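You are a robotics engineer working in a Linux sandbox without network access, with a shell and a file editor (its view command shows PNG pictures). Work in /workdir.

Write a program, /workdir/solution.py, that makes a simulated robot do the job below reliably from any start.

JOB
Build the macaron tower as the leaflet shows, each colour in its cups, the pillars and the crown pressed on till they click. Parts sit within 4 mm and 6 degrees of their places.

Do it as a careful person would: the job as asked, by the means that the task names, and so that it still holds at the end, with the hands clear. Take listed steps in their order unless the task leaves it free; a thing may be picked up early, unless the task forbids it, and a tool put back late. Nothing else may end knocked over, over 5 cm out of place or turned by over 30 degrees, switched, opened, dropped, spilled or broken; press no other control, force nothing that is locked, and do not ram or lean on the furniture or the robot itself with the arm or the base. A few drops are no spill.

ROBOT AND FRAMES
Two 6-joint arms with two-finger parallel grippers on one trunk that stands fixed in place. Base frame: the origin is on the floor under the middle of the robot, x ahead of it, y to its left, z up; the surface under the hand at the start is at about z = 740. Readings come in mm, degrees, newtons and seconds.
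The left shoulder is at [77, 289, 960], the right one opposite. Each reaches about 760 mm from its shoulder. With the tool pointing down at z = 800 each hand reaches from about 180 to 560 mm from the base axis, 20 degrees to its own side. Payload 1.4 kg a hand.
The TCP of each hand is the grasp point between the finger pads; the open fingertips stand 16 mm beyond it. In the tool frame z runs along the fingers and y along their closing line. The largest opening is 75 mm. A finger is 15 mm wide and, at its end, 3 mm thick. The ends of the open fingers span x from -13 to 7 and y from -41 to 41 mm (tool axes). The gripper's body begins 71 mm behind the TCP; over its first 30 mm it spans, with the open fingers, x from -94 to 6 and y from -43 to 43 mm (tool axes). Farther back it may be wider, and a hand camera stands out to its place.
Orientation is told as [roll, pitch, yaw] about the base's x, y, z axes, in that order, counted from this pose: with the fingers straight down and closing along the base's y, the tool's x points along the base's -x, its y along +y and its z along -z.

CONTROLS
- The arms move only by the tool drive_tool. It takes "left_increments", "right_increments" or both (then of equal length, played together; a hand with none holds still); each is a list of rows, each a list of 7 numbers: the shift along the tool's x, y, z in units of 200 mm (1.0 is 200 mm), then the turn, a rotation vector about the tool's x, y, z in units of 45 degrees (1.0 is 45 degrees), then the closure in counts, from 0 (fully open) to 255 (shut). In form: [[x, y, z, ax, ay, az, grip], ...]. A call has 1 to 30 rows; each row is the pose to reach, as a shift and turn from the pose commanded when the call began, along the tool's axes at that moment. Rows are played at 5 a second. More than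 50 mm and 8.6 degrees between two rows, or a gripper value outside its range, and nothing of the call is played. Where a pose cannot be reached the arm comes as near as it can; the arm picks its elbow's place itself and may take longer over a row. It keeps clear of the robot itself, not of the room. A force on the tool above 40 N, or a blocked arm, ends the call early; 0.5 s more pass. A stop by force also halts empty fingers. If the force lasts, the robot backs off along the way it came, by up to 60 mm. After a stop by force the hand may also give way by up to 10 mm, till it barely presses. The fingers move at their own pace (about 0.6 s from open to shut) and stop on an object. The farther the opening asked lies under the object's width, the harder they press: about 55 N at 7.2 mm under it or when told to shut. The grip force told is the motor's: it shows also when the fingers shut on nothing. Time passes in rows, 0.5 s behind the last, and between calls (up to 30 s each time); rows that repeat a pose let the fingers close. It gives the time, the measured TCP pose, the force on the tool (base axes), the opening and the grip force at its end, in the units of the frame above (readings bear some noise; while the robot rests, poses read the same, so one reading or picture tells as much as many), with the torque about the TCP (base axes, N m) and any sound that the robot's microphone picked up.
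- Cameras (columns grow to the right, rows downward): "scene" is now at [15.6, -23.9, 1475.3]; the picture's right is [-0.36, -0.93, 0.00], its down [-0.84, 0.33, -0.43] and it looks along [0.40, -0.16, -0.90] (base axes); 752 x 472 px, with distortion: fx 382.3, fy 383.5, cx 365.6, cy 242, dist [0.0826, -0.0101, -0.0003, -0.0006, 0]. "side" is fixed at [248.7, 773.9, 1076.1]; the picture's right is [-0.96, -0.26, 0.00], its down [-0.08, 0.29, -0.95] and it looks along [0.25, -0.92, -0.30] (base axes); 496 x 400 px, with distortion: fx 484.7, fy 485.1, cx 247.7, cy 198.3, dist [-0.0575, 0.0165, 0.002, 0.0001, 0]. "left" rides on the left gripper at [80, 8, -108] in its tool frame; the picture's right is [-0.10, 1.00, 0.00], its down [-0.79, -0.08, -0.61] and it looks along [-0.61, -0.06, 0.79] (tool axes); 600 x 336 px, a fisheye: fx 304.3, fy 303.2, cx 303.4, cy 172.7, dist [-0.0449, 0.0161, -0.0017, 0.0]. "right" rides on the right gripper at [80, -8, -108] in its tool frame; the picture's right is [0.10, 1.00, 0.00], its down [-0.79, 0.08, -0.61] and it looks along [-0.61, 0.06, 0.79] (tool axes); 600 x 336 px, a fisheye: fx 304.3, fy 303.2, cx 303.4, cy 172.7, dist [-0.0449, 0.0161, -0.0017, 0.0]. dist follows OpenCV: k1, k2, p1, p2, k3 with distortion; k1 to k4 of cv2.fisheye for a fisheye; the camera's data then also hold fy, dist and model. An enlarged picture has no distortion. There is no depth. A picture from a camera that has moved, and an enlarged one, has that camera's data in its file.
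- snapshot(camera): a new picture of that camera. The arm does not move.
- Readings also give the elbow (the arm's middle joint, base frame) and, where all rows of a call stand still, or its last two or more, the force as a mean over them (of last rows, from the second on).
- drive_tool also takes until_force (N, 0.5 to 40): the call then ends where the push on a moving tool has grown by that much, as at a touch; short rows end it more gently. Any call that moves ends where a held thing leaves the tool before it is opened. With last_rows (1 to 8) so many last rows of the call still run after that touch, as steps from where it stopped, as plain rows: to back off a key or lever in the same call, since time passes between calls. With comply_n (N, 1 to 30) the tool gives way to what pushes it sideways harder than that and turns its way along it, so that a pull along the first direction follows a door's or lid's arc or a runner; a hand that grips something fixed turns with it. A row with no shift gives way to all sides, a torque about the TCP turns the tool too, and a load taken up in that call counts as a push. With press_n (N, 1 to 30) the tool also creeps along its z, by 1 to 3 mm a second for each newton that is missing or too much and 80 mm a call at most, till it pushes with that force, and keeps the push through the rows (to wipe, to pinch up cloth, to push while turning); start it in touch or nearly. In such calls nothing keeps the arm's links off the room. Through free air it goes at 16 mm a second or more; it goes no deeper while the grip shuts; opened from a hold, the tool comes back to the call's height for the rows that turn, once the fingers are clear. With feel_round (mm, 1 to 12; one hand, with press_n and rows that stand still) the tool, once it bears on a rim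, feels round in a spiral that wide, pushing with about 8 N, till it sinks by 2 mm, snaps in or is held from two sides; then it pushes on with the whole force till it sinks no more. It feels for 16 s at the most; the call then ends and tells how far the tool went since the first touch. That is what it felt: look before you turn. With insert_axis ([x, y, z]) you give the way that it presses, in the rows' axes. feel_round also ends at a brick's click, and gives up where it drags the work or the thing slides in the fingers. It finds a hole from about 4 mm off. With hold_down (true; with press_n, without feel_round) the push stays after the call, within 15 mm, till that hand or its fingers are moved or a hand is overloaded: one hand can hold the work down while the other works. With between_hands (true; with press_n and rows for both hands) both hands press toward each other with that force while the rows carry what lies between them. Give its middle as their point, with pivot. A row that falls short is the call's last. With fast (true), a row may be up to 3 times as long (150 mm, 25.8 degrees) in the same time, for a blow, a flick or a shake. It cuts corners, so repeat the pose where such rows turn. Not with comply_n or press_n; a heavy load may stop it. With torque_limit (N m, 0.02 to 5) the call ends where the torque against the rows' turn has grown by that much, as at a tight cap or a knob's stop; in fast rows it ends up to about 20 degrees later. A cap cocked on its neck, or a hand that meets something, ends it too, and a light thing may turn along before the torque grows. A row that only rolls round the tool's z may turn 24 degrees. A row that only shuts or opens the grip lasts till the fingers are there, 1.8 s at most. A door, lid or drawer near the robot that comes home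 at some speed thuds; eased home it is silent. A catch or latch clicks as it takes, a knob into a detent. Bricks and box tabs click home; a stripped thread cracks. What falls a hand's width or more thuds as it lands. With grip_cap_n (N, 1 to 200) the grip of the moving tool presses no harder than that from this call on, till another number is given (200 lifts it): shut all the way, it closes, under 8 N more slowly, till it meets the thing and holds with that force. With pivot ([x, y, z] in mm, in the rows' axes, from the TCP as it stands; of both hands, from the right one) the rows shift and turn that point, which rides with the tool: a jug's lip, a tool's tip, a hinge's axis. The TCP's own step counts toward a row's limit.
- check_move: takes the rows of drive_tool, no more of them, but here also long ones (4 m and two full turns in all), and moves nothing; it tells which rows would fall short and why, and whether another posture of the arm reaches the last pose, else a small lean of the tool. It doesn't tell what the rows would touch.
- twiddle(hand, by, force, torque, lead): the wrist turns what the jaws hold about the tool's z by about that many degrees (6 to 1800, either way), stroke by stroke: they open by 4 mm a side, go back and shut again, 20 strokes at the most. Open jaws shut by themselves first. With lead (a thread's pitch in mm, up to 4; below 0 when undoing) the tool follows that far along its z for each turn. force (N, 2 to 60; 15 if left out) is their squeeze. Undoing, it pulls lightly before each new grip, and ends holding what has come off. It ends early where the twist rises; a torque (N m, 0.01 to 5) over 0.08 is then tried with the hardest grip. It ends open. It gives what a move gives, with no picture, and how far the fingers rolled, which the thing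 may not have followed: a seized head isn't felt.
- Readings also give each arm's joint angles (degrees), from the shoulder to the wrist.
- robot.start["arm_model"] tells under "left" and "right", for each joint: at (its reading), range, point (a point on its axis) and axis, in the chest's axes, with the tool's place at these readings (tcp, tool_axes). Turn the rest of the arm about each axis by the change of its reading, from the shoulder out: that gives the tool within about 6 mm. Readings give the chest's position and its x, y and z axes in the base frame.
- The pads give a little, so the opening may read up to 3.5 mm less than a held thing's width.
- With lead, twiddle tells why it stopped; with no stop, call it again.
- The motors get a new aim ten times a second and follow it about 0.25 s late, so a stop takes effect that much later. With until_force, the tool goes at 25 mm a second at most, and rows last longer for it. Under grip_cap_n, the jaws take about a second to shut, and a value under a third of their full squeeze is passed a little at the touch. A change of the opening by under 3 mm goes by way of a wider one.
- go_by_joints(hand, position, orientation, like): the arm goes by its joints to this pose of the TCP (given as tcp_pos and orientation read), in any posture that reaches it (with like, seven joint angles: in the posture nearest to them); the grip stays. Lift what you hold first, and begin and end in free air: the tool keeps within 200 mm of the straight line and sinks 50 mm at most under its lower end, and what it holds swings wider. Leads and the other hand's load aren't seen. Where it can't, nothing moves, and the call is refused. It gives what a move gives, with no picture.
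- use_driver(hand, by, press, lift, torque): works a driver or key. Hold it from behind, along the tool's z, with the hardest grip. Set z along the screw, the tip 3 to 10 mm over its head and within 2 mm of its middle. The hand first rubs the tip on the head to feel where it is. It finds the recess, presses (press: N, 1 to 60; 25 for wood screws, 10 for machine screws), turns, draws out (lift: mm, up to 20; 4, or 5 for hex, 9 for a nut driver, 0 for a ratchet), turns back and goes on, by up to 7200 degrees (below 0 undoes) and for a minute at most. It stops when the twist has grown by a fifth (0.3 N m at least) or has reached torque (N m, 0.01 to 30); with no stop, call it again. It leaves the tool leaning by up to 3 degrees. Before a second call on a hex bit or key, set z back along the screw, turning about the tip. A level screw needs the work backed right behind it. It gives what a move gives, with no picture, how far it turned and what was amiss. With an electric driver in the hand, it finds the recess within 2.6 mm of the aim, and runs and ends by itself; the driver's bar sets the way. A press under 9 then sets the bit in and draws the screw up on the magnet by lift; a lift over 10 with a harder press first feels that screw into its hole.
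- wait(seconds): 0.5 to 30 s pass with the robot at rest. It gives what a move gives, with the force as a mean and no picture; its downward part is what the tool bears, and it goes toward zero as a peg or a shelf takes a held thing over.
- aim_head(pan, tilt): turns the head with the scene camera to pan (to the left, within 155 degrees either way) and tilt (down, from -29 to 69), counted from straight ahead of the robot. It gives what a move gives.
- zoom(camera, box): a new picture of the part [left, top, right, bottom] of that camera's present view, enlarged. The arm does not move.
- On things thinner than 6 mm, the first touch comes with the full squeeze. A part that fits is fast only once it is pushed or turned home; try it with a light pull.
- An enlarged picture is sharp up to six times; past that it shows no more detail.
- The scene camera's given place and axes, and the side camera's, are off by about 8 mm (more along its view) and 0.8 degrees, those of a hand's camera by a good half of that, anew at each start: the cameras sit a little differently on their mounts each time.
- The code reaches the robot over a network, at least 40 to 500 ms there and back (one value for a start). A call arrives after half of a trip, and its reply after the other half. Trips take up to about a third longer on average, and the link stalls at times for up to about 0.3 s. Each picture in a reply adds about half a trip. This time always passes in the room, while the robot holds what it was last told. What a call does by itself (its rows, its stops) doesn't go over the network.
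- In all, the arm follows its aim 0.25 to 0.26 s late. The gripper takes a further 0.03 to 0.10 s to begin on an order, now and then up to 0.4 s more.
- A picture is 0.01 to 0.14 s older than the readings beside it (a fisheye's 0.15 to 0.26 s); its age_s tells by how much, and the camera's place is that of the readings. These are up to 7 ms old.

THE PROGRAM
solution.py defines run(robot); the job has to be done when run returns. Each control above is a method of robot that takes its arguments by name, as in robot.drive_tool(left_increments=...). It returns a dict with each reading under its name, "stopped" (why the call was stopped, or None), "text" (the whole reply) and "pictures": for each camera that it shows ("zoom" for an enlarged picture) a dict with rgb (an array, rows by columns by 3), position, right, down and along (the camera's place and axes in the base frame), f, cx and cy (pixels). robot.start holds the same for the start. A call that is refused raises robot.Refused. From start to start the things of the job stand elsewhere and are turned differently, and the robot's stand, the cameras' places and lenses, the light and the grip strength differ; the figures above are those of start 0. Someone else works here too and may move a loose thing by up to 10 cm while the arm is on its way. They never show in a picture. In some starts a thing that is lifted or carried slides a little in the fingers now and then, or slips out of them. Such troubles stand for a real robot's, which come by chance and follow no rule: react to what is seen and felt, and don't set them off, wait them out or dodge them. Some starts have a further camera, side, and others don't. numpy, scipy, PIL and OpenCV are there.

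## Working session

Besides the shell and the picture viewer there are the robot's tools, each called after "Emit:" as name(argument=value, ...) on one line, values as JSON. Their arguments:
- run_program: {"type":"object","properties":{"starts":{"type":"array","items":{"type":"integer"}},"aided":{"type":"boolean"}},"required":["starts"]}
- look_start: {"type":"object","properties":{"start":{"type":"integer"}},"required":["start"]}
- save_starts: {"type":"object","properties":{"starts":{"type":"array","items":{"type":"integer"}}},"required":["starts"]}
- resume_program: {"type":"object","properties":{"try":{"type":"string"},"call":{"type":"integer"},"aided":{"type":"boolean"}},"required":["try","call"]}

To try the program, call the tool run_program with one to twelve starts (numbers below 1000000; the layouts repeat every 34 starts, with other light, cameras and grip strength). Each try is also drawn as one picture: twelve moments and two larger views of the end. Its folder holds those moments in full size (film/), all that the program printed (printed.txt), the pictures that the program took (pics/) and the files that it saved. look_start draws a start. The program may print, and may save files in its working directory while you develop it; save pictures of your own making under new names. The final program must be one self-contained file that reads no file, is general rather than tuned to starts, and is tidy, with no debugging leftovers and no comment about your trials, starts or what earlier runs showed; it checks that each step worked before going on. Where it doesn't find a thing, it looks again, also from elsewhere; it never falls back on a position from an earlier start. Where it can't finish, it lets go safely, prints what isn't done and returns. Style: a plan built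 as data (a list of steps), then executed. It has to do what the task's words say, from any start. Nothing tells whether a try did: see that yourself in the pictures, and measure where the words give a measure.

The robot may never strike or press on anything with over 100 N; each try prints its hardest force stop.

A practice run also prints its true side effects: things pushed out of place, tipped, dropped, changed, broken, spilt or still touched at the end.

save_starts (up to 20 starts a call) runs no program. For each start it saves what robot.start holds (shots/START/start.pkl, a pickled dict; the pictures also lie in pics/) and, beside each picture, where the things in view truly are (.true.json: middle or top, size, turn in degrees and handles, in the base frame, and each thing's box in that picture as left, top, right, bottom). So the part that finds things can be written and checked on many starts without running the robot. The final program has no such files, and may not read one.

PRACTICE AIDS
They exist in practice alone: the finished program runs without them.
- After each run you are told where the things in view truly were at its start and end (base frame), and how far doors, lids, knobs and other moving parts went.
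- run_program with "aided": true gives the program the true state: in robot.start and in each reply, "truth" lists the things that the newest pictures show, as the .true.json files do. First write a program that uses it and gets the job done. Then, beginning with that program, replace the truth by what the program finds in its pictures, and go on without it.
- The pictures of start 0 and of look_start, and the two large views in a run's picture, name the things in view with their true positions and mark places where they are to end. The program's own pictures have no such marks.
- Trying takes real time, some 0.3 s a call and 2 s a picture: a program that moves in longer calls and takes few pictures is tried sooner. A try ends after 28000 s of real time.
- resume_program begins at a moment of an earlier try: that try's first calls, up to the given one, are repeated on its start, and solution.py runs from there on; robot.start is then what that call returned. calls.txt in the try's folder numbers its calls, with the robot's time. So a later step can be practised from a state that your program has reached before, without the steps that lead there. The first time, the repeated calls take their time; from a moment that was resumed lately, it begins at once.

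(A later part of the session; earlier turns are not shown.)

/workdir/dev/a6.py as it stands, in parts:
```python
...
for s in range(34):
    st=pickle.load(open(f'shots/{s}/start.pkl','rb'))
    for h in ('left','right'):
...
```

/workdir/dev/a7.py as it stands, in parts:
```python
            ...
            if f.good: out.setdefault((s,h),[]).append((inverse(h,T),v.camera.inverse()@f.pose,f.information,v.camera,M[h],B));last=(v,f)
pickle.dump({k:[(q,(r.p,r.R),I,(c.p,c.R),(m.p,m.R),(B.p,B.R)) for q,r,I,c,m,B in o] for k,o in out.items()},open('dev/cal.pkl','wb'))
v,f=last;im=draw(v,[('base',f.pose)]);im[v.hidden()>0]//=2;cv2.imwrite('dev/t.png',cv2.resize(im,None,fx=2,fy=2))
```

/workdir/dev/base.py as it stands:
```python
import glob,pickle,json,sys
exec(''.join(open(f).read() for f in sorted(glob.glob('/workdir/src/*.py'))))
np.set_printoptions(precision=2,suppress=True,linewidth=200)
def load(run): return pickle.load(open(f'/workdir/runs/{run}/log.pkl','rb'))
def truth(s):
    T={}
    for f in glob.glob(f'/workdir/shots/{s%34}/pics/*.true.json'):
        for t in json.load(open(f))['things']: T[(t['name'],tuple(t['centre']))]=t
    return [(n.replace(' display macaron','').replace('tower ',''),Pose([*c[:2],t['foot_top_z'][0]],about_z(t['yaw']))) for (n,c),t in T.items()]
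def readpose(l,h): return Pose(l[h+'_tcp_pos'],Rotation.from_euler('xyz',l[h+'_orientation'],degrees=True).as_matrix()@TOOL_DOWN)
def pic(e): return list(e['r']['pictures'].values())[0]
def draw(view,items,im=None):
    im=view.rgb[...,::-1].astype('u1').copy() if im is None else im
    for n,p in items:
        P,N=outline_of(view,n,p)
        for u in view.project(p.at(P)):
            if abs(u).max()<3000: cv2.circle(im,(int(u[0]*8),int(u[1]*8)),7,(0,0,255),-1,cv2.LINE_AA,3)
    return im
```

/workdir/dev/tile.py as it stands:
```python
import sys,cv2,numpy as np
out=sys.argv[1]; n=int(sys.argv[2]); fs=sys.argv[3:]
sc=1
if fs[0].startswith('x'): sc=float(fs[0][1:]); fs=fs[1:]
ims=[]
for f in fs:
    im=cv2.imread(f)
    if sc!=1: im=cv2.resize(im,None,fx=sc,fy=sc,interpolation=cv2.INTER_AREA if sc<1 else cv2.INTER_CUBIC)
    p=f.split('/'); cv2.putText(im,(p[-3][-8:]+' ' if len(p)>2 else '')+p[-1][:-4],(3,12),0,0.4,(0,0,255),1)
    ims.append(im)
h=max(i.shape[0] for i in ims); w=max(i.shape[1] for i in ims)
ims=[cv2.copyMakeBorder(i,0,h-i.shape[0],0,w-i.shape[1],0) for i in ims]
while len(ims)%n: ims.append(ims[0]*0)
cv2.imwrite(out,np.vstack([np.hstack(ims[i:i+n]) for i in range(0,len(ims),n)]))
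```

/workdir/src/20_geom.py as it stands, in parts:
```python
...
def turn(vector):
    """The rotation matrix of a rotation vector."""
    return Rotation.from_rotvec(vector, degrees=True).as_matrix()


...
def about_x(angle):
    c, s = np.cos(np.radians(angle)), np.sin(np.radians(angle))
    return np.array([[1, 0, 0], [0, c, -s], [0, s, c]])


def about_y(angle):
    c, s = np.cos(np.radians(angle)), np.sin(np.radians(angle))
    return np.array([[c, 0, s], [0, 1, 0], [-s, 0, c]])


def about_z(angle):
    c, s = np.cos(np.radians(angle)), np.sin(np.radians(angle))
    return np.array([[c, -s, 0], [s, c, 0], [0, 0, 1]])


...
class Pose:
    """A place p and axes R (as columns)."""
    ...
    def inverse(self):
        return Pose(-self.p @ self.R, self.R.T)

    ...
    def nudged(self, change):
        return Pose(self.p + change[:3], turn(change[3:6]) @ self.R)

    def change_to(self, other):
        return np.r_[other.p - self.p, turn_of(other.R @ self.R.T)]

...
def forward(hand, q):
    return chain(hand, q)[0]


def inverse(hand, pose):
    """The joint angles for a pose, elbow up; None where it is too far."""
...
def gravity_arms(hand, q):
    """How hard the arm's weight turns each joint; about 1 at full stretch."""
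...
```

View /workdir/dev/t.png

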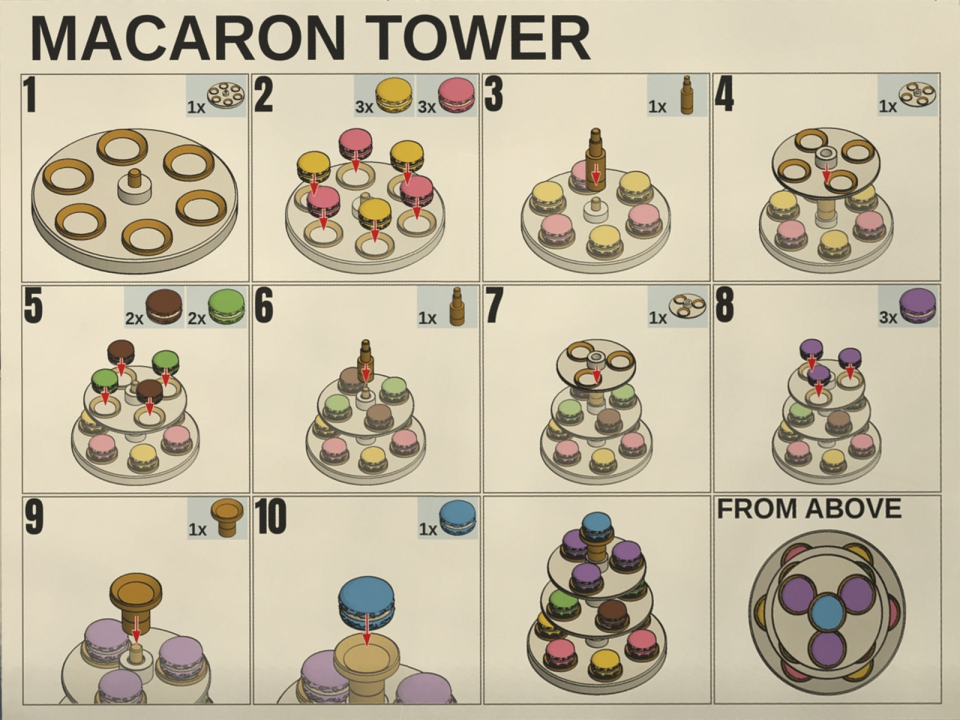

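```bash
cd /workdir && python3 dev/tile.py dev/t2.png 3 runs/010_start0/pics/{004,008,010,013}_right.png runs/010_start0/pics/{073,076}_left.png && python3 dev/tile.py dev/s1.png 3 runs/010_start{0,1,4}/pics/011_zoom.png; ls runs/010_start1/pics | head -30
```

```text
000_left.json
000_left.png
000_right.json
000_right.png
000_scene.json
000_scene.png
000_side.json
000_side.png
004_right.json
004_right.png
006_zoom.json
006_zoom.png
008_right.json
008_right.png
011_right.json
011_right.png
012_zoom.json
012_zoom.png
014_right.json
014_right.png
018_right.json
018_right.png
022_right.json
022_right.png
025_right.json
025_right.png
029_right.json
029_right.png
033_right.json
033_right.png[ WARN:0@0.017] global loadsave.cpp:275 findDecoder imread_('runs/010_start1/pics/011_zoom.png'): can't open/read file: check file path/integrity
Traceback (most recent call last):
  File "/workdir/dev/tile.py", line 11, in <module>
    h=max(i.shape[0] for i in ims); w=max(i.shape[1] for i in ims)
  File "/workdir/dev/tile.py", line 11, in <genexpr>
    h=max(i.shape[0] for i in ims); w=max(i.shape[1] for i in ims)
          ^^^^^^^
AttributeError: 'NoneType' object has no attribute 'shape'
```

```bash
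cd /workdir && cat > dev/a8.py <<'E'
exec(open('dev/base.py').read())
ims=[]
for s in (0,1,4):
    for e in load(f'010_start{s}'):
        if e.get('tag')=='leaflet': ims.append(pic(e)['rgb'][...,::-1])
cv2.imwrite('dev/s1.png',np.hstack(ims))
E
python3 dev/a8.py
```

```text
(no output)
```

View /workdir/dev/s1.png

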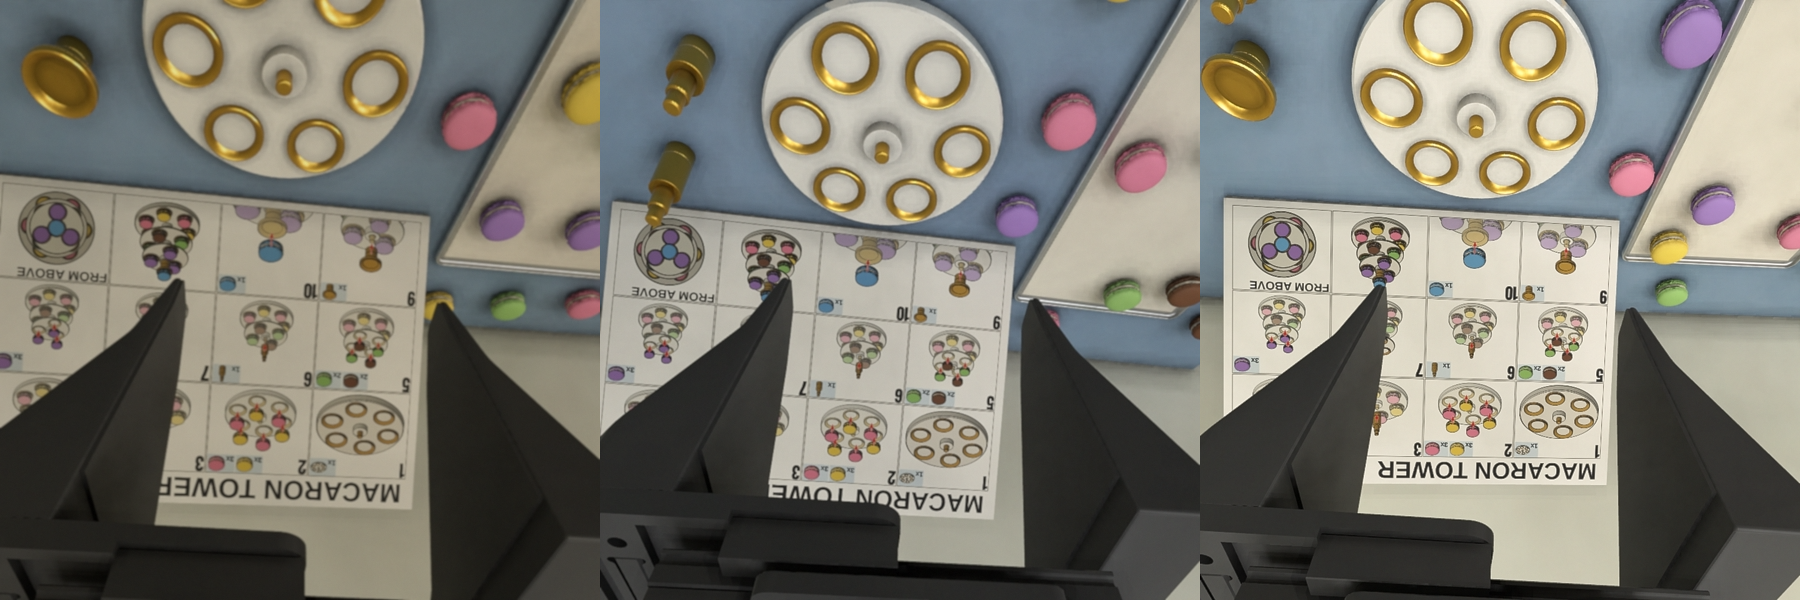

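View /workdir/dev/t2.png

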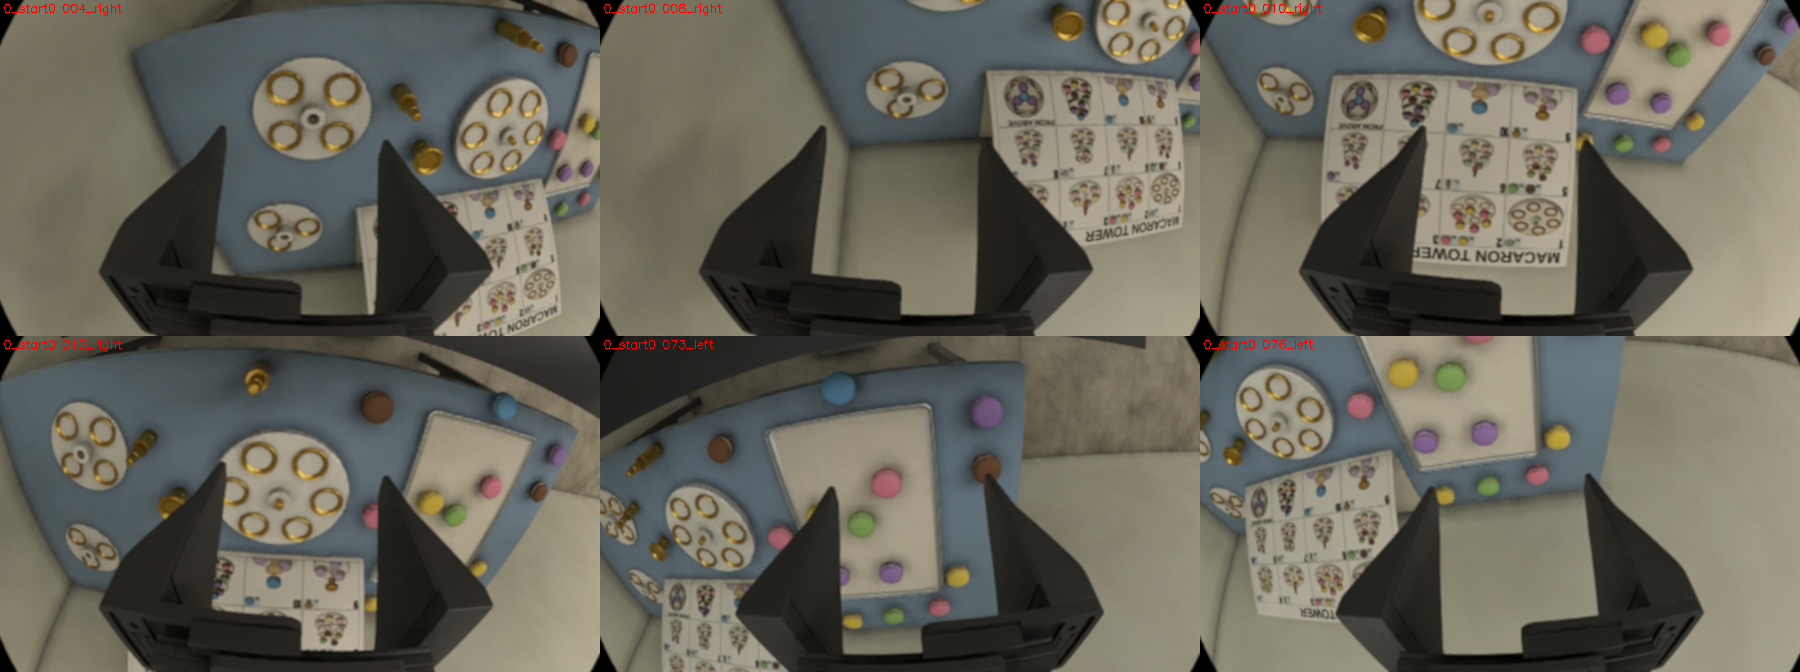

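```bash
cd /workdir && cat > dev/a9.py <<'E'
exec(open('dev/base.py').read())
D=pickle.load(open('dev/cal.pkl','rb'))
for (s,h),rows in D.items():
    def res(x,full=False,rows=rows):
        out=[];raw=[]
        for q,rel,I,cam,m,B in rows:
            T=forward(h,q+x[:6]+x[6:12]*gravity_arms(h,q))
            C=T@Pose(*m).nudged(x[12:18])
            b=C@Pose(*rel); Bt=Pose(*B).nudged(x[18:24])
            d=Bt.change_to(b)
            cov=np.linalg.inv(I)+np.diag([.3,.3,.3,.1,.1,.1])**2
            out.append(np.linalg.solve(np.linalg.cholesky(cov),d));raw.append(d)
        if full: return np.array(raw)
        return np.r_[np.concatenate(out),x[:6]/2,x[6:12]/2,x[12:15]/1.5,x[15:18]/.3,x[18:21]/.5,x[21:23]/.05,x[23]/.5]
    r=least_squares(res,np.zeros(24),loss='soft_l1');x=r.x
    print(s,h,len(rows),'off',x[:6],'sag',x[6:12],'m',x[12:18],'B',x[18:24]);print('   rms',np.sqrt((res(x,1)**2).mean(0)),'before',np.sqrt((res(x*0,1)**2).mean(0)))
    print('   sd',np.sqrt(np.diag(np.linalg.inv(r.jac.T@r.jac)))[:12])
E
python3 dev/a9.py
```

```text
0 right 16 off [-0.79 -2.77  1.16 -1.49 -2.23 -1.61] sag [-0.    2.42  1.23  0.78  1.96 -0.  ] m [-2.23  0.2   0.41 -0.31 -0.11 -0.04] B [-4.34 -0.13  0.07  0.08  0.06  0.01]
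   rms [0.55 1.02 0.6  0.4  0.72 0.15] before [ 3.91 10.45  3.26  2.1   1.04  1.16]
   sd [0.14 0.41 0.6  0.27 0.12 0.3  2.   0.25 0.78 0.3  0.4  2.  ]
0 left 9 off [-0.88  3.04 -2.23  2.83  0.75 -0.66] sag [-0.   -1.37  0.55  1.65  0.68 -0.  ] m [-4.19 -0.22  0.35 -0.31  0.06  0.03] B [-0.71  2.57 -0.02 -0.04  0.02  1.6 ]
   rms [1.45 0.55 1.03 0.16 0.29 0.12] before [ 5.86 20.63 18.32  3.87  0.93  0.88]
   sd [0.2  0.97 1.51 0.4  0.15 0.39 2.   0.66 1.33 0.44 0.58 2.  ]
1 right 16 off [-0.68 -2.19  0.8  -0.41 -2.78 -3.57] sag [0.   2.13 0.6  0.84 1.95 0.  ] m [-2.39  0.77  0.81  0.25 -0.18 -0.09] B [-5.52 -0.09  0.34  0.04  0.03 -0.14]
   rms [0.69 0.87 0.53 0.28 0.62 0.1 ] before [ 3.1  14.3   2.88  1.77  0.65  3.5 ]
   sd [0.11 0.4  0.47 0.21 0.12 0.31 2.   0.24 0.53 0.23 0.33 2.  ]
1 left 16 off [ 0.1  -1.12  0.49 -0.82  0.03 -2.33] sag [ 0.    1.    0.76 -0.45  0.68 -0.  ] m [-2.35  0.64  0.09  0.   -0.06 -0.02] B [-0.55  3.72  0.05 -0.04  0.16 -0.27]
   rms [1.4  1.03 0.49 0.09 0.2  0.15] before [4.36 5.3  1.55 0.63 1.51 1.71]
   sd [0.19 0.63 0.81 0.22 0.17 0.33 2.   0.41 0.71 0.35 0.38 2.  ]
4 right 15 off [-0.3  -2.56  0.92 -4.19 -1.31  0.65] sag [-0.    2.35  0.47  0.46  1.27 -0.  ] m [-2.45  0.4  -0.26  0.03 -0.15 -0.01] B [10.06  0.07  0.17  0.01  0.04  0.64]
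   rms [0.75 1.   0.5  0.26 0.69 0.16] before [14.72 15.37 11.75  2.64  4.2   1.2 ]
   sd [0.11 0.41 0.51 0.2  0.12 0.29 2.   0.24 0.55 0.21 0.32 2.  ]
4 left 16 off [-0.93 -0.77 -0.12 -0.03 -0.96 -2.91] sag [0.   1.15 1.23 0.41 0.91 0.  ] m [-2.75  0.47  0.66  0.08 -0.29 -0.01] B [-1.39  7.14 -0.02 -0.21  0.67  1.02]
   rms [1.07 0.83 0.66 0.12 0.16 0.13] before [5.12 3.36 8.38 1.35 0.81 2.96]
   sd [0.32 0.51 0.86 0.28 0.17 0.3  2.   0.37 0.92 0.33 0.36 2.  ]
```

```bash
cd /workdir && cat > dev/a9.py <<'E'
exec(open('dev/base.py').read())
D=pickle.load(open('dev/cal.pkl','rb'))
def fwd(hand,q,e):
    side=SIDE[hand]
    plane=turn([e[0],e[1],0])@about_z(side*q[0])
    shoulder=SHOULDER[hand]+20*plane[:,0]
    plane=plane@about_x(e[2])
    elbow=shoulder+(UPPER_ARM+e[3])*(plane@about_y(q[1]))[:,2]
    knuckle=elbow+plane@about_y(q[1]+q[2]-90)@(FOREARM+[e[4],0,0])
    axes=plane@about_y(q[1]+q[2]+q[3]-180)
    wrist=knuckle-(WRIST+e[5])*axes[:,2]
    tool=axes@about_x(-side*(q[4]-90))@about_z(-side*q[5])@TOOL_DOWN
    return Pose(wrist+tool@(WRIST_TO_TCP+e[6:9]),tool@turn([e[9],e[10],0]))
for (s,h),rows in D.items():
    def res(x,full=False,rows=rows):
        out=[];raw=[]
        for q,rel,I,cam,m,B in rows:
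            T=fwd(h,q+x[:6]+x[6:12]*gravity_arms(h,q),x[24:])
            C=T@Pose(*m).nudged(x[12:18])
            b=C@Pose(*rel); Bt=Pose(*B).nudged(x[18:24])
            d=Bt.change_to(b)
            cov=np.linalg.inv(I)+np.diag([.3,.3,.3,.1,.1,.1])**2
            out.append(np.linalg.solve(np.linalg.cholesky(cov),d));raw.append(d)
        if full: return np.array(raw)
        return np.r_[np.concatenate(out),x[:6]/2,x[6:12]/2,x[12:15]/3,x[15:18]/.5,x[18:21]/[10,10,1],x[21:23]/.05,x[23]/.5,x[24:]/[.3,.3,.3,2,2,2,2,2,2,.5,.5]]
    r=least_squares(res,np.zeros(35),loss='soft_l1');x=r.x
    print(s,h,len(rows),'off',x[:6],'sag',x[6:12],'m',x[12:18],'B',x[18:24],'\n   e',x[24:]);print('   rms',np.sqrt((res(x,1)**2).mean(0)),'before',np.sqrt((res(x*0,1)**2).mean(0)))
for s in (0,1,4):
    st=pickle.load(open(f'shots/{s}/start.pkl','rb'));print(st['chest position'],st['chest axes'])
E
python3 dev/a9.py
```

```text
0 right 16 off [-0.87  0.19  0.83 -1.67 -2.46 -1.63] sag [-0.    0.67  0.16  1.18  1.76  0.  ] m [-1.79  0.12 -1.1  -0.16 -0.12 -0.08] B [-3.17 -1.25  0.38  0.    0.01  0.08] 
   e [-0.36 -1.13  0.09 -2.76 -5.84  1.7  -0.73  0.05 -0.47 -0.15  0.  ]
   rms [0.6  0.73 0.49 0.18 0.32 0.13] before [ 3.91 10.45  3.26  2.1   1.04  1.16]
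0 left 9 off [ 0.09  0.09  0.21  2.22  0.18 -0.93] sag [-0.    0.46  0.62  1.52  1.09 -0.  ] m [-2.18  0.16  0.35 -0.09 -0.08  0.04] B [-17.37   6.13   0.34   0.     0.01   0.11] 
   e [ 0.15 -0.65  0.13 -3.22 -3.46  0.8  -0.85  0.07  0.15 -0.08  0.  ]
   rms [0.62 0.38 0.46 0.1  0.13 0.08] before [ 5.86 20.63 18.32  3.87  0.93  0.88]
1 right 16 off [-0.62 -0.66  0.71 -0.73 -2.84 -3.61] sag [ 0.    0.79  0.09  0.81  1.73 -0.  ] m [-1.86  0.23 -1.53  0.12 -0.16 -0.12] B [-6.52 -0.39  0.87  0.    0.02  0.03] 
   e [-0.28 -0.4   0.18 -4.24 -4.45  0.54 -0.75  0.1  -0.63  0.14 -0.01]
   rms [0.72 0.67 0.64 0.24 0.32 0.09] before [ 3.1  14.3   2.88  1.77  0.65  3.5 ]
1 left 16 off [-0.1  -2.04  1.8  -1.58 -0.11 -2.1 ] sag [0.   1.74 0.52 0.17 1.58 0.  ] m [-1.63  0.46 -1.66  0.04 -0.14  0.06] B [-5.9  14.91  0.06  0.    0.01 -0.05] 
   e [-0.   -0.58  0.03 -7.11 -4.66 -0.25 -0.67  0.2  -0.68  0.06  0.01]
   rms [0.87 0.65 0.51 0.1  0.11 0.16] before [4.36 5.3  1.55 0.63 1.51 1.71]
4 right 15 off [-0.8  -0.45  0.57 -4.7  -1.19  0.56] sag [ 0.    0.48 -0.29  0.55  0.95 -0.  ] m [-1.88  0.58 -1.8   0.05 -0.1   0.  ] B [11.01 -3.75  0.71 -0.    0.02  0.15] 
   e [-0.06 -0.19  0.29 -4.42 -6.27 -0.12 -0.76  0.26 -0.73  0.09  0.05]
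   rms [0.55 0.93 0.58 0.2  0.28 0.13] before [14.72 15.37 11.75  2.64  4.2   1.2 ]
4 left 16 off [-0.07 -0.97  1.25 -0.54 -1.17 -2.79] sag [0.   1.5  0.63 0.54 1.4  0.  ] m [-2.04  0.45  0.03  0.06 -0.22  0.07] B [-11.34   7.77   0.05  -0.     0.01   0.04] 
   e [ 0.13 -1.3  -0.07 -5.61 -2.46 -0.38 -0.81  0.2   0.01  0.09 -0.12]
   rms [0.87 0.58 0.46 0.1  0.09 0.11] before [5.12 3.36 8.38 1.35 0.81 2.96]
[0.1, 0.1, 960.0] [[1.0, -0.0004, 0.0], [0.0004, 1.0, 0.0], [0.0, 0.0, 1.0]]
[-0.1, -0.2, 959.9] [[1.0, -0.0004, 0.0], [0.0004, 1.0, 0.0], [0.0, 0.0, 1.0]]
[0.1, 0.2, 959.9] [[1.0, -0.0004, 0.0], [0.0004, 1.0, 0.0], [0.0, 0.0, 1.0]]
```

```bash
cd /workdir && cat > dev/a9.py <<'E'
exec(open('dev/base.py').read())
D=pickle.load(open('dev/cal.pkl','rb'))
for (s,h),rows in D.items():
    def res(x,full=False,rows=rows):
        out=[];raw=[]
        for q,rel,I,cam,m,B in rows:
            T=forward(h,q+x[:6]+x[6:12]*gravity_arms(h,q))
            C=T@Pose(*m).nudged(x[12:18])
            r=Pose(*rel); r=Pose(r.at([0,0,20])*(1+x[24]/100)-r.R@[0,0,20],r.R)
            b=C@r; Bt=Pose(*B).nudged(x[18:24])
            d=Bt.change_to(b)
            cov=np.linalg.inv(I)+np.diag([.3,.3,.3,.1,.1,.1])**2
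            out.append(np.linalg.solve(np.linalg.cholesky(cov),d));raw.append(d)
        if full: return np.array(raw)
        return np.r_[np.concatenate(out),x[:6]/2,x[6:12]/2,x[12:15]/3,x[15:18]/.5,x[18:21]/[10,10,3],x[21:23]/.05,x[23]/.5,x[24]/3]
    r=least_squares(res,np.zeros(25),loss='soft_l1');x=r.x
    print(s,h,len(rows),'off',x[:6],'sag',x[6:12],'m',x[12:18],'B',x[18:24],'\n   e',x[24:]);print('   rms',np.sqrt((res(x,1)**2).mean(0)),'before',np.sqrt((res(x*0,1)**2).mean(0)))
E
python3 dev/a9.py; cat shots/4/pics/000_scene.true.json | head -50
```

```text
0 right 16 off [-0.77 -2.2   1.07 -1.48 -2.27 -1.56] sag [-0.    1.7   0.88  0.7   1.67  0.  ] m [-1.22 -0.05 -0.63 -0.29 -0.11 -0.07] B [-2.2   0.66 -0.69  0.09  0.08  0.03] 
   e [1.]
   rms [0.72 0.89 0.8  0.42 0.52 0.15] before [ 3.91 10.45  3.26  2.1   1.04  1.16]
0 left 9 off [ 0.23  0.3  -0.13  2.62  0.71 -0.92] sag [-0.   -0.05  0.53  1.31  0.92 -0.  ] m [-1.25 -0.28 -0.11 -0.29 -0.03  0.07] B [-14.03  -0.12   0.56  -0.02   0.04   0.19] 
   e [1.46]
   rms [0.72 0.43 0.84 0.15 0.21 0.11] before [ 5.86 20.63 18.32  3.87  0.93  0.88]
1 right 16 off [-0.56 -1.11  0.48 -0.17 -2.86 -3.52] sag [-0.    0.86 -0.16  0.51  1.33 -0.  ] m [-0.56  0.55 -2.3   0.29 -0.17 -0.14] B [-0.91  2.14  1.15  0.06  0.03 -0.  ] 
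   e [1.73]
   rms [0.8  0.71 0.7  0.32 0.33 0.1 ] before [ 3.1  14.3   2.88  1.77  0.65  3.5 ]
1 left 16 off [ 0.08 -1.93  1.05 -1.07  0.18 -2.15] sag [ 0.    1.3   0.83 -0.27  1.57  0.  ] m [ 0.84  0.45 -2.58  0.03 -0.11  0.07] B [ 0.86  3.63 -1.64 -0.04  0.05 -0.09] 
   e [2.47]
   rms [0.94 0.68 0.71 0.16 0.14 0.17] before [4.36 5.3  1.55 0.63 1.51 1.71]
4 right 15 off [-0.85 -0.69  0.17 -4.09 -1.41  0.62] sag [-0.    0.47 -0.37  0.08  0.54  0.  ] m [-0.69  1.05 -3.66  0.14 -0.01 -0.02] B [18.84 -1.53  0.   -0.    0.01  0.12] 
   e [1.97]
   rms [0.6  1.01 0.8  0.19 0.3  0.12] before [14.72 15.37 11.75  2.64  4.2   1.2 ]
4 left 16 off [ 0.06 -1.14  0.56  0.   -0.85 -2.77] sag [-0.    1.    1.12  0.14  1.39  0.  ] m [-0.86  0.87  0.02  0.13 -0.3   0.05] B [-9.52  0.43 -2.28 -0.14  0.69  0.14] 
   e [1.63]
   rms [0.91 0.58 0.73 0.14 0.12 0.13] before [5.12 3.36 8.38 1.35 0.81 2.96]
{"time_s": 0.0, "things": [{"name": "tower base", "centre": [466.0, -200.0, 762.0], "size": [198.0, 198.0, 44.0], "yaw": -96.0, "tilt": 0, "foot_top_z": [740.0, 784.0], "box": [312, 208, 379, 252]}, {"name": "large tier", "centre": [387.0, -632.0, 751.0], "size": [160.0, 160.0, 22.0], "yaw": -101.0, "tilt": 0, "foot_top_z": [740.0, 762.0], "box": [337, 146, 373, 167]}, {"name": "small tier", "centre": [645.0, -597.0, 751.0], "size": [140.0, 140.0, 22.0], "yaw": -105.0, "tilt": 0, "foot_top_z": [740.0, 762.0], "box": [278, 154, 307, 175]}, {"name": "pink display macaron", "centre": [351.0, 162.0, 757.0], "size": [41.0, 40.0, 26.0], "yaw": -90.0, "tilt": 0, "foot_top_z": [744.0, 770.0], "box": [393, 302, 410, 318]}, {"name": "yellow display macaron", "centre": [356.0, 84.0, 757.0], "size": [41.0, 40.0, 26.0], "yaw": -165.0, "tilt": 0, "foot_top_z": [744.0, 770.0], "box": [387, 282, 403, 297]},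 {"name": "pink display macaron", "centre": [589.0, 164.0, 757.0], "size": [41.0, 40.0, 26.0], "yaw": -93.0, "tilt": 0, "foot_top_z": [744.0, 770.0], "box": [296, 308, 314, 325]}, {"name": "yellow display macaron", "centre": [305.0, 259.0, 753.0], "size": [41.0, 40.0, 26.0], "yaw": 121.0, "tilt": 0, "foot_top_z": [740.0, 766.0], "box": [417, 330, 435, 347]}, {"name": "pink display macaron", "centre": [527.0, -48.0, 753.0], "size": [41.0, 40.0, 26.0], "yaw": -156.0, "tilt": 0, "foot_top_z": [740.0, 766.0], "box": [320, 255, 334, 269]}, {"name": "yellow display macaron", "centre": [626.0, 28.0, 757.0], "size": [41.0, 40.0, 26.0], "yaw": 32.0, "tilt": 0, "foot_top_z": [744.0, 770.0], "box": [282, 274, 299, 289]}, {"name": "green display macaron", "centre": [723.0, 71.0, 753.0], "size": [41.0, 40.0, 26.0], "yaw": 137.0, "tilt": 0, "foot_top_z": [740.0, 766.0], "box": [243, 288, 261, 303]}, {"name": "brown display macaron", "centre": [538.0, 277.0, 753.0], "size": [41.0, 40.0, 26.0], "yaw": 49.0, "tilt": 0, "foot_top_z": [740.0, 766.0], "box": [318, 342, 337, 360]}, {"name": "green display macaron", "centre": [648.0, 259.0, 753.0], "size": [41.0, 40.0, 26.0], "yaw": 34.0, "tilt": 0, "foot_top_z": [740.0, 766.0], "box": [271, 339, 289, 357]}, {"name": "brown display macaron", "centre": [457.0, 235.0, 753.0], "size": [41.0, 40.0, 26.0], "yaw": -101.0, "tilt": 0, "foot_top_z": [740.0, 766.0], "box": [353, 327, 370, 344]}, {"name": "purple display macaron", "centre": [557.0, 48.0, 757.0], "size": [41.0, 40.0, 26.0], "yaw": 18.0, "tilt": 0, "foot_top_z": [744.0, 770.0], "box": [308, 277, 325, 292]}, {"name": "purple display macaron", "centre": [302.0, -75.0, 753.0], "size": [41.0, 40.0, 26.0], "yaw": 103.0, "tilt": 0, "foot_top_z": [740.0, 766.0], "box": [411, 247, 415, 257]}, {"name":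 "purple display macaron", "centre": [397.0, -46.0, 753.0], "size": [41.0, 40.0, 26.0], "yaw": 118.0, "tilt": 0, "foot_top_z": [740.0, 766.0], "box": [367, 253, 382, 267]}]}
```

```bash
cd /workdir && cat > dev/a10.py <<'E'
exec(open('dev/base.py').read())
for s in (0,1,4):
    L=load(f'010_start{s}')
    for h in ('right','left'):
        prev=None;rows=[]
        for e in L:
            if e['kind']=='wait' and h+'_tcp_pos' in e['last']:
                q=inverse(h,readpose(e['last'],h));c=inverse(h,Pose(*e['cmd'][h]))
                if prev is not None and abs(c-prev).max()>1: rows.append((c-q,c-prev,gravity_arms(h,q)))
                prev=c
        lag,d,g=map(np.array,zip(*rows));o=[]
        for j in range(6):
            ok=abs(d[:,j])>2.5;A=np.c_[np.sign(d[ok,j]),g[ok,j]];x=np.linalg.lstsq(A,lag[ok,j],rcond=None)[0];o.append([*x,np.std(A@x-lag[ok,j])])
        o=np.array(o).T;print(s,h,'f',o[0],'g',o[1],'sd',o[2])
L=load('006_start0');p=None
for e in L:
    if e['kind'] in('move','wait'):
        h='right';q=inverse(h,readpose(e['last'],h));c=inverse(h,Pose(*e['cmd'][h]))
        if p is not None and abs(c-p[1]).max()<6: print(e['kind'],'dcmd',c-p[1],'dq',q-p[0],'lag',c-q,e['last'][h+'_contact_force'])
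        p=(q,c)
E
python3 dev/a10.py; python3 - <<'E'
import pickle
L=pickle.load(open('/workdir/runs/010_start0/log.pkl','rb'))
for e in L:
    if e['kind']=='move': print({k:v for k,v in e['r'].items()});break
E
```

```text
0 right f [0.11 0.47 0.37 0.25 0.33 0.17] g [ 0.    0.09 -0.09  0.01  0.06  0.  ] sd [0.1  0.16 0.16 0.17 0.11 0.13]
0 left f [0.02 0.71 0.5  0.36 0.23 0.21] g [ 0.   -0.14  0.04 -0.13  0.19  0.  ] sd [0.12 0.19 0.3  0.29 0.18 0.11]
1 right f [0.12 0.45 0.48 0.27 0.28 0.24] g [ 0.    0.06 -0.02  0.11 -0.19  0.  ] sd [0.1  0.18 0.14 0.13 0.13 0.13]
1 left f [0.1  0.76 0.4  0.37 0.25 0.23] g [ 0.   -0.08 -0.04  0.05 -0.14  0.  ] sd [0.16 0.16 0.33 0.2  0.13 0.13]
4 right f [0.13 0.41 0.24 0.06 0.4  0.3 ] g [ 0.   -0.05  0.04  0.21  0.09  0.  ] sd [0.1  0.16 0.4  0.29 0.14 0.15]
4 left f [0.03 0.78 0.43 0.39 0.31 0.19] g [ 0.   -0.01 -0.23  0.46  0.16  0.  ] sd [0.09 0.16 0.27 0.25 0.17 0.16]
move dcmd [ 0.    2.6   3.06 -5.66  0.    0.  ] dq [ 0.05  2.8   3.02 -5.62 -0.    0.05] lag [-0.23  0.49  0.39 -0.48  0.3  -0.37] [-1.0, 0.8, 0.0]
move dcmd [ 0.   -2.6  -3.06  5.66  0.    0.  ] dq [-0.09 -1.1  -2.29  5.09 -0.01 -0.09] lag [-0.14 -1.   -0.38  0.08  0.31 -0.28] [0.2, 0.5, 0.0]
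move dcmd [-0.04  0.2  -0.33  0.13  0.   -0.04] dq [-0.06  0.27  0.02  0.01 -0.   -0.06] lag [-0.27  0.6   0.06 -0.26  0.1  -0.22] [-3.6, -0.5, 0.4]
move dcmd [-0.04  0.2  -0.34  0.13  0.   -0.04] dq [-0.05  0.37 -0.16  0.09 -0.    0.05] lag [-0.26  0.44 -0.12 -0.22  0.1  -0.3 ] [-1.7, 0.1, 0.3]
move dcmd [-0.04  0.2  -0.34  0.13  0.   -0.04] dq [-0.06  0.03 -0.07 -0.06 -0.   -0.16] lag [-0.24  0.61 -0.38 -0.03  0.1  -0.18] [-3.6, 0.3, 0.4]
move dcmd [-0.04  0.21 -0.34  0.13  0.   -0.04] dq [ 0.03  0.29 -0.5   0.1   0.    0.03] lag [-0.31  0.52 -0.22  0.    0.1  -0.25] [-3.6, -0.6, -0.1]
move dcmd [ 0.04 -0.21  0.34 -0.13  0.    0.04] dq [-0.   -0.08  0.08 -0.11  0.    0.1 ] lag [-0.27  0.39  0.03 -0.02  0.1  -0.32] [-1.6, 1.1, 0.4]
move dcmd [ 0.04 -0.2   0.34 -0.13  0.    0.04] dq [ 0.03 -0.01  0.02 -0.01 -0.   -0.07] lag [-0.26  0.2   0.34 -0.15  0.1  -0.21] [-1.1, 0.1, 0.2]
move dcmd [ 0.04 -0.2   0.34 -0.13  0.    0.04] dq [-0.02  0.02  0.12  0.06 -0.   -0.02] lag [-0.21 -0.02  0.55 -0.33  0.1  -0.15] [0.6, 0.4, 1.2]
move dcmd [ 0.04 -0.2   0.33 -0.13  0.    0.04] dq [-0.02  0.02  0.4  -0.13 -0.   -0.02] lag [-0.15 -0.25  0.49 -0.34  0.1  -0.09] [0.9, -0.3, 0.1]
move dcmd [ 0.04 -0.2   0.33 -0.13  0.    0.04] dq [ 0.05 -0.02  0.24 -0.02 -0.    0.05] lag [-0.16 -0.43  0.57 -0.44  0.1  -0.11] [2.2, 0.4, -0.3]
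move dcmd [ 0.04 -0.2   0.33 -0.13  0.    0.04] dq [-0.02 -0.08  0.44 -0.16 -0.   -0.02] lag [-0.1  -0.55  0.46 -0.41  0.1  -0.05] [4.3, 0.7, -0.1]
move dcmd [ 0.14  0.06 -0.09  0.03  0.    0.14] dq [ 0.13 -0.    0.05 -0.05 -0.    0.03] lag [-0.1  -0.49  0.32 -0.33  0.1   0.06] [1.9, -0.2, 0.2]
move dcmd [ 0.14  0.06 -0.09  0.04  0.    0.14] dq [ 0.11 -0.01  0.05 -0.03 -0.    0.11] lag [-0.07 -0.42  0.18 -0.26  0.1   0.09] [1.4, 0.8, 0.6]
move dcmd [ 0.14  0.06 -0.09  0.04  0.    0.14] dq [-0.01 -0.01  0.01 -0.    0.   -0.01] lag [ 0.08 -0.36  0.08 -0.22  0.1   0.24] [1.0, 0.2, -0.3]
move dcmd [ 0.14  0.06 -0.09  0.04  0.    0.14] dq [ 0.11  0.02 -0.05  0.03 -0.    0.11] lag [ 0.11 -0.32  0.04 -0.22  0.1   0.26] [1.9, 0.8, -0.3]
move dcmd [-0.14 -0.06  0.09 -0.04  0.   -0.14] dq [-0.02  0.    0.02 -0.02 -0.    0.08] lag [-0.01 -0.38  0.11 -0.23  0.1   0.05] [0.5, -0.1, 0.1]
move dcmd [-0.14 -0.06  0.09 -0.04  0.   -0.14] dq [-0.05  0.02 -0.05  0.03  0.   -0.05] lag [-0.09 -0.45  0.26 -0.3   0.1  -0.04] [2.6, 0.3, 0.2]
move dcmd [-0.14 -0.06  0.09 -0.04  0.   -0.14] dq [-0.08  0.03  0.07  0.   -0.    0.02] lag [-0.15 -0.54  0.28 -0.34  0.1  -0.19] [2.3, 0.6, -0.4]
move dcmd [-0.14 -0.06  0.09 -0.03  0.   -0.14] dq [-0.1   0.08 -0.1   0.02  0.   -0.1 ] lag [-0.18 -0.67  0.47 -0.4   0.1  -0.23] [1.7, 1.0, -1.1]
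move dcmd [-0.14 -0.05  0.09 -0.03  0.   -0.14] dq [-0.01 -0.08  0.23 -0.15  0.   -0.01] lag [-0.31 -0.64  0.33 -0.29  0.1  -0.36] [4.0, 2.0, -0.8]
move dcmd [-0.14 -0.05  0.09 -0.03  0.   -0.14] dq [-0.03  0.04 -0.04  0.1  -0.   -0.03] lag [-0.41 -0.74  0.46 -0.43  0.1  -0.46] [2.1, 0.6, 0.4]
move dcmd [ 0.   -0.08 -0.12  0.19  0.    0.  ] dq [-0.13 -0.04  0.18 -0.04  0.   -0.13] lag [-0.28 -0.78  0.17 -0.19  0.1  -0.33] [-0.3, -0.1, -0.5]
move dcmd [ 0.   -0.08 -0.12  0.19  0.    0.  ] dq [ 0.02 -0.17  0.14 -0.07 -0.    0.02] lag [-0.3  -0.69 -0.08  0.07  0.1  -0.35] [2.1, 0.9, -0.6]
move dcmd [ 0.   -0.08 -0.12  0.19  0.    0.  ] dq [0. 0. 0. 0. 0. 0.] lag [-0.3  -0.76 -0.2   0.26  0.1  -0.35] [1.9, 0.7, -0.5]
move dcmd [ 0.   -0.08 -0.12  0.19  0.    0.  ] dq [-0.01 -0.08 -0.09  0.17  0.   -0.01] lag [-0.29 -0.76 -0.23  0.29  0.1  -0.34] [0.9, 0.7, -1.2]
move dcmd [ 0.   -0.07 -0.12  0.19  0.    0.  ] dq [ 0.01 -0.16  0.03  0.22  0.   -0.09] lag [-0.3  -0.68 -0.38  0.26  0.1  -0.25] [-2.3, -0.2, -0.9]
move dcmd [ 0.    0.07  0.12 -0.19  0.    0.  ] dq [-0.04 -0.02  0.01  0.01 -0.    0.06] lag [-0.27 -0.58 -0.27  0.05  0.1  -0.31] [1.4, 0.2, -0.7]
move dcmd [ 0.    0.08  0.12 -0.19  0.    0.  ] dq [-0.    0.02 -0.03  0.01  0.   -0.  ] lag [-0.26 -0.53 -0.12 -0.16  0.1  -0.31] [1.4, 0.8, -0.8]
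move dcmd [ 0.    0.08  0.12 -0.19  0.    0.  ] dq [-0.    0.03 -0.02 -0.01  0.   -0.  ] lag [-0.26 -0.48  0.02 -0.34  0.1  -0.3 ] [1.4, 0.1, -0.2]
move dcmd [ 0.    0.08  0.12 -0.19  0.    0.  ] dq [ 0.01  0.01  0.01 -0.12  0.    0.01] lag [-0.27 -0.42  0.13 -0.42  0.1  -0.32] [1.3, 0.5, -0.3]
move dcmd [ 0.    0.08  0.12 -0.19  0.    0.  ] dq [-0.04  0.03 -0.04 -0.19  0.   -0.04] lag [-0.23 -0.37  0.29 -0.42  0.1  -0.28] [3.6, 1.5, -0.5]
move dcmd [ 0.    0.08  0.12 -0.19  0.    0.  ] dq [ 0.02 -0.04  0.05 -0.21  0.    0.02] lag [-0.25 -0.25  0.35 -0.4   0.1  -0.3 ] [1.8, 0.8, 0.1]
wait dcmd [0. 0. 0. 0. 0. 0.] dq [-0.01 -0.03  0.04 -0.02  0.   -0.01] lag [-0.24 -0.22  0.31 -0.38  0.1  -0.29] [1.0, 0.6, 0.3]
{'stopped': None, 'text': "t: 4.5\nleft_tcp_pos: [262.2, 472.4, 989.6]\nleft_orientation: [0.6, 0.0, -0.1]\nleft_contact_force: [1.6, 0.7, 1.6]\nleft_torque: [0.01, -0.02, 0.02]\nleft_grip_width: 74.9\nleft_grasp_force: 0.1\nleft_joint angles: [-34.7, 5.9, 0.0, 96.2, 77.5, 90.5, -34.8]\nleft_elbow: [98.1, 325.9, 1223.0]\nright_tcp_pos: [229.0, -519.6, 1000.7]\nright_orientation: [-0.8, -0.1, -14.6]\nright_contact_force: [1.3, -0.6, 0.3]\nright_torque: [-0.02, 0.06, 0.02]\nright_grip_width: 75.2\nright_grasp_force: 0.1\nright_joint angles: [-47.1, 8.6, 0.0, 90.6, 80.3, 90.6, -32.6]\nright_elbow: [100.8, -344.1, 1222.6]\nright joints allow a turn about the tool's z of: [160.0, -80.0]\nchest position: [0.1, 0.1, 960.0]\nchest axes: [[1.0, 0.0, 0.0], [0.0, 1.0, 0.0], [0.0, 0.0, 1.0]]\nhead pan, tilt: [-21.2, 64.3]", 't': 4.5, 'left_tcp_pos': [262.2, 472.4, 989.6], 'left_orientation': [0.6, 0.0, -0.1], 'left_contact_force': [1.6, 0.7, 1.6], 'left_torque': [0.01, -0.02, 0.02], 'left_grip_width': 74.9, 'left_grasp_force': 0.1, 'left_joint angles': [-34.7, 5.9, 0.0, 96.2,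 77.5, 90.5, -34.8], 'left_elbow': [98.1, 325.9, 1223.0], 'right_tcp_pos': [229.0, -519.6, 1000.7], 'right_orientation': [-0.8, -0.1, -14.6], 'right_contact_force': [1.3, -0.6, 0.3], 'right_torque': [-0.02, 0.06, 0.02], 'right_grip_width': 75.2, 'right_grasp_force': 0.1, 'right_joint angles': [-47.1, 8.6, 0.0, 90.6, 80.3, 90.6, -32.6], 'right_elbow': [100.8, -344.1, 1222.6], "right joints allow a turn about the tool's z of": [160.0, -80.0], 'chest position': [0.1, 0.1, 960.0], 'chest axes': [[1.0, 0.0, 0.0], [0.0, 1.0, 0.0], [0.0, 0.0, 1.0]], 'head pan, tilt': [-21.2, 64.3], 'truth': [{'name': 'tower base', 'centre': [411.0, -205.0, 762.0], 'size': [198.0, 198.0, 44.0], 'yaw': -93.0, 'tilt': 0, 'foot_top_z': [740.0, 784.0]}, {'name': 'large tier', 'centre': [350.0, -520.0, 751.0], 'size': [160.0, 160.0, 22.0], 'yaw': -10.0, 'tilt': 0, 'foot_top_z': [740.0, 762.0]}, {'name': 'small tier', 'centre': [588.0, -599.0, 751.0], 'size': [140.0, 140.0, 22.0], 'yaw': 65.0, 'tilt': 0, 'foot_top_z': [740.0, 762.0]}, {'name': 'pink display macaron', 'centre': [358.0, 138.0, 757.0], 'size': [41.0, 40.0, 26.0], 'yaw': -20.0, 'tilt': 0, 'foot_top_z': [744.0, 770.0]}, {'name': 'yellow display macaron', 'centre': [569.0, 234.0, 753.0], 'size': [41.0, 40.0, 26.0], 'yaw': 107.0, 'tilt': 0, 'foot_top_z': [740.0, 766.0]}, {'name': 'pink display macaron', 'centre': [660.0, 197.0, 753.0], 'size': [41.0, 40.0, 26.0], 'yaw': 171.0, 'tilt': 0, 'foot_top_z': [740.0, 766.0]}, {'name': 'yellow display macaron', 'centre': [402.0, 30.0, 757.0], 'size': [41.0, 40.0, 26.0], 'yaw': -178.0, 'tilt': 0, 'foot_top_z': [744.0, 770.0]}, {'name': 'pink display macaron', 'centre': [438.0, -53.0, 753.0], 'size': [41.0, 40.0, 26.0], 'yaw': 47.0, 'tilt': 0, 'foot_top_z': [740.0, 766.0]}, {'name': 'yellow display macaron',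 'centre': [687.0, 12.0, 753.0], 'size': [41.0, 40.0, 26.0], 'yaw': -34.0, 'tilt': 0, 'foot_top_z': [740.0, 766.0]}, {'name': 'green display macaron', 'centre': [424.0, 90.0, 757.0], 'size': [41.0, 40.0, 26.0], 'yaw': -164.0, 'tilt': 0, 'foot_top_z': [744.0, 770.0]}, {'name': 'brown display macaron', 'centre': [354.0, 276.0, 753.0], 'size': [41.0, 40.0, 26.0], 'yaw': 60.0, 'tilt': 0, 'foot_top_z': [740.0, 766.0]}, {'name': 'green display macaron', 'centre': [675.0, 103.0, 753.0], 'size': [41.0, 40.0, 26.0], 'yaw': -19.0, 'tilt': 0, 'foot_top_z': [740.0, 766.0]}, {'name': 'brown display macaron', 'centre': [264.0, -95.0, 753.0], 'size': [41.0, 40.0, 26.0], 'yaw': 61.0, 'tilt': 0, 'foot_top_z': [740.0, 766.0]}, {'name': 'purple display macaron', 'centre': [271.0, 276.0, 753.0], 'size': [41.0, 40.0, 26.0], 'yaw': 70.0, 'tilt': 0, 'foot_top_z': [740.0, 766.0]}, {'name': 'purple display macaron', 'centre': [534.0, 23.0, 757.0], 'size': [41.0, 40.0, 26.0], 'yaw': 132.0, 'tilt': 0, 'foot_top_z': [744.0, 770.0]}, {'name': 'purple display macaron', 'centre': [536.0, 118.0, 757.0], 'size': [41.0, 40.0, 26.0], 'yaw': 45.0, 'tilt': 0, 'foot_top_z': [744.0, 770.0]}], 'pictures': {}}
```

```bash
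cd /workdir && cat dev/e3.py | head -30; python3 dev/tile.py dev/t2.png 4 x0.75 runs/009_start0/pics/{003,004,005,023,026,028,030,006}_zoom.png
```

```text
def px(pic,P):
    X=np.array(P)-pic['position']; z=X@pic['along']
    return np.array([pic['f']*(X@pic['right'])/z+pic['cx'],pic['f']*(X@pic['down'])/z+pic['cy']]),pic['f']/z
def run(robot):
    b=Bot(robot); side=robot.start['pictures']['side']
    def sidezoom(P,half):
        u,s=px(side,P); k=half*s; b.zoom('side',[u[0]-k*1.24,u[1]-k,u[0]+k*1.24,u[1]+k])
    b.go('right',[260,-470,1000],tool(0,0))
    b.go('left',[200,520,1020],tool(45,0))
    for P,k in (([235,-250,785],60),([330,-410,785],70),([411,-205,765],70),([350,-520,760],70),([354,276,753],35),([280,130,750],50),([600,-200,870],200)): sidezoom(P,k)
    for h,poses in (('right',[([330,-520,990],-20,0),([330,-520,1050],-20,25),([330,-230,1010],0,0),([330,-230,1050],0,25),([330,-230,1080],0,45)]),('left',[([330,150,1000],0,0),([330,150,1050],0,25)])):
        for p,az,pitch in poses:
            b.move(h,p,tool(az,pitch),hold=1); b.show(h); b.snap(h)
        if h=='right':
            b.move(h,[330,-230,1050],tool(0,50),hold=1); b.show(h); b.zoom(h,[150,0,450,300])
            b.move(h,[330,-520,860],tool(-35,0),hold=1); b.show(h); b.zoom(h,[150,0,450,300])
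            b.move(h,[330,-420,900],tool(-20,0),hold=1); b.show(h); b.zoom(h,[150,0,450,300])
            b.move(h,[440,-380,860],tool(-15,0),hold=1); b.show(h); b.zoom(h,[150,0,450,300])
            b.move(h,[260,-470,1000],tool(0,0))
    dump()
```

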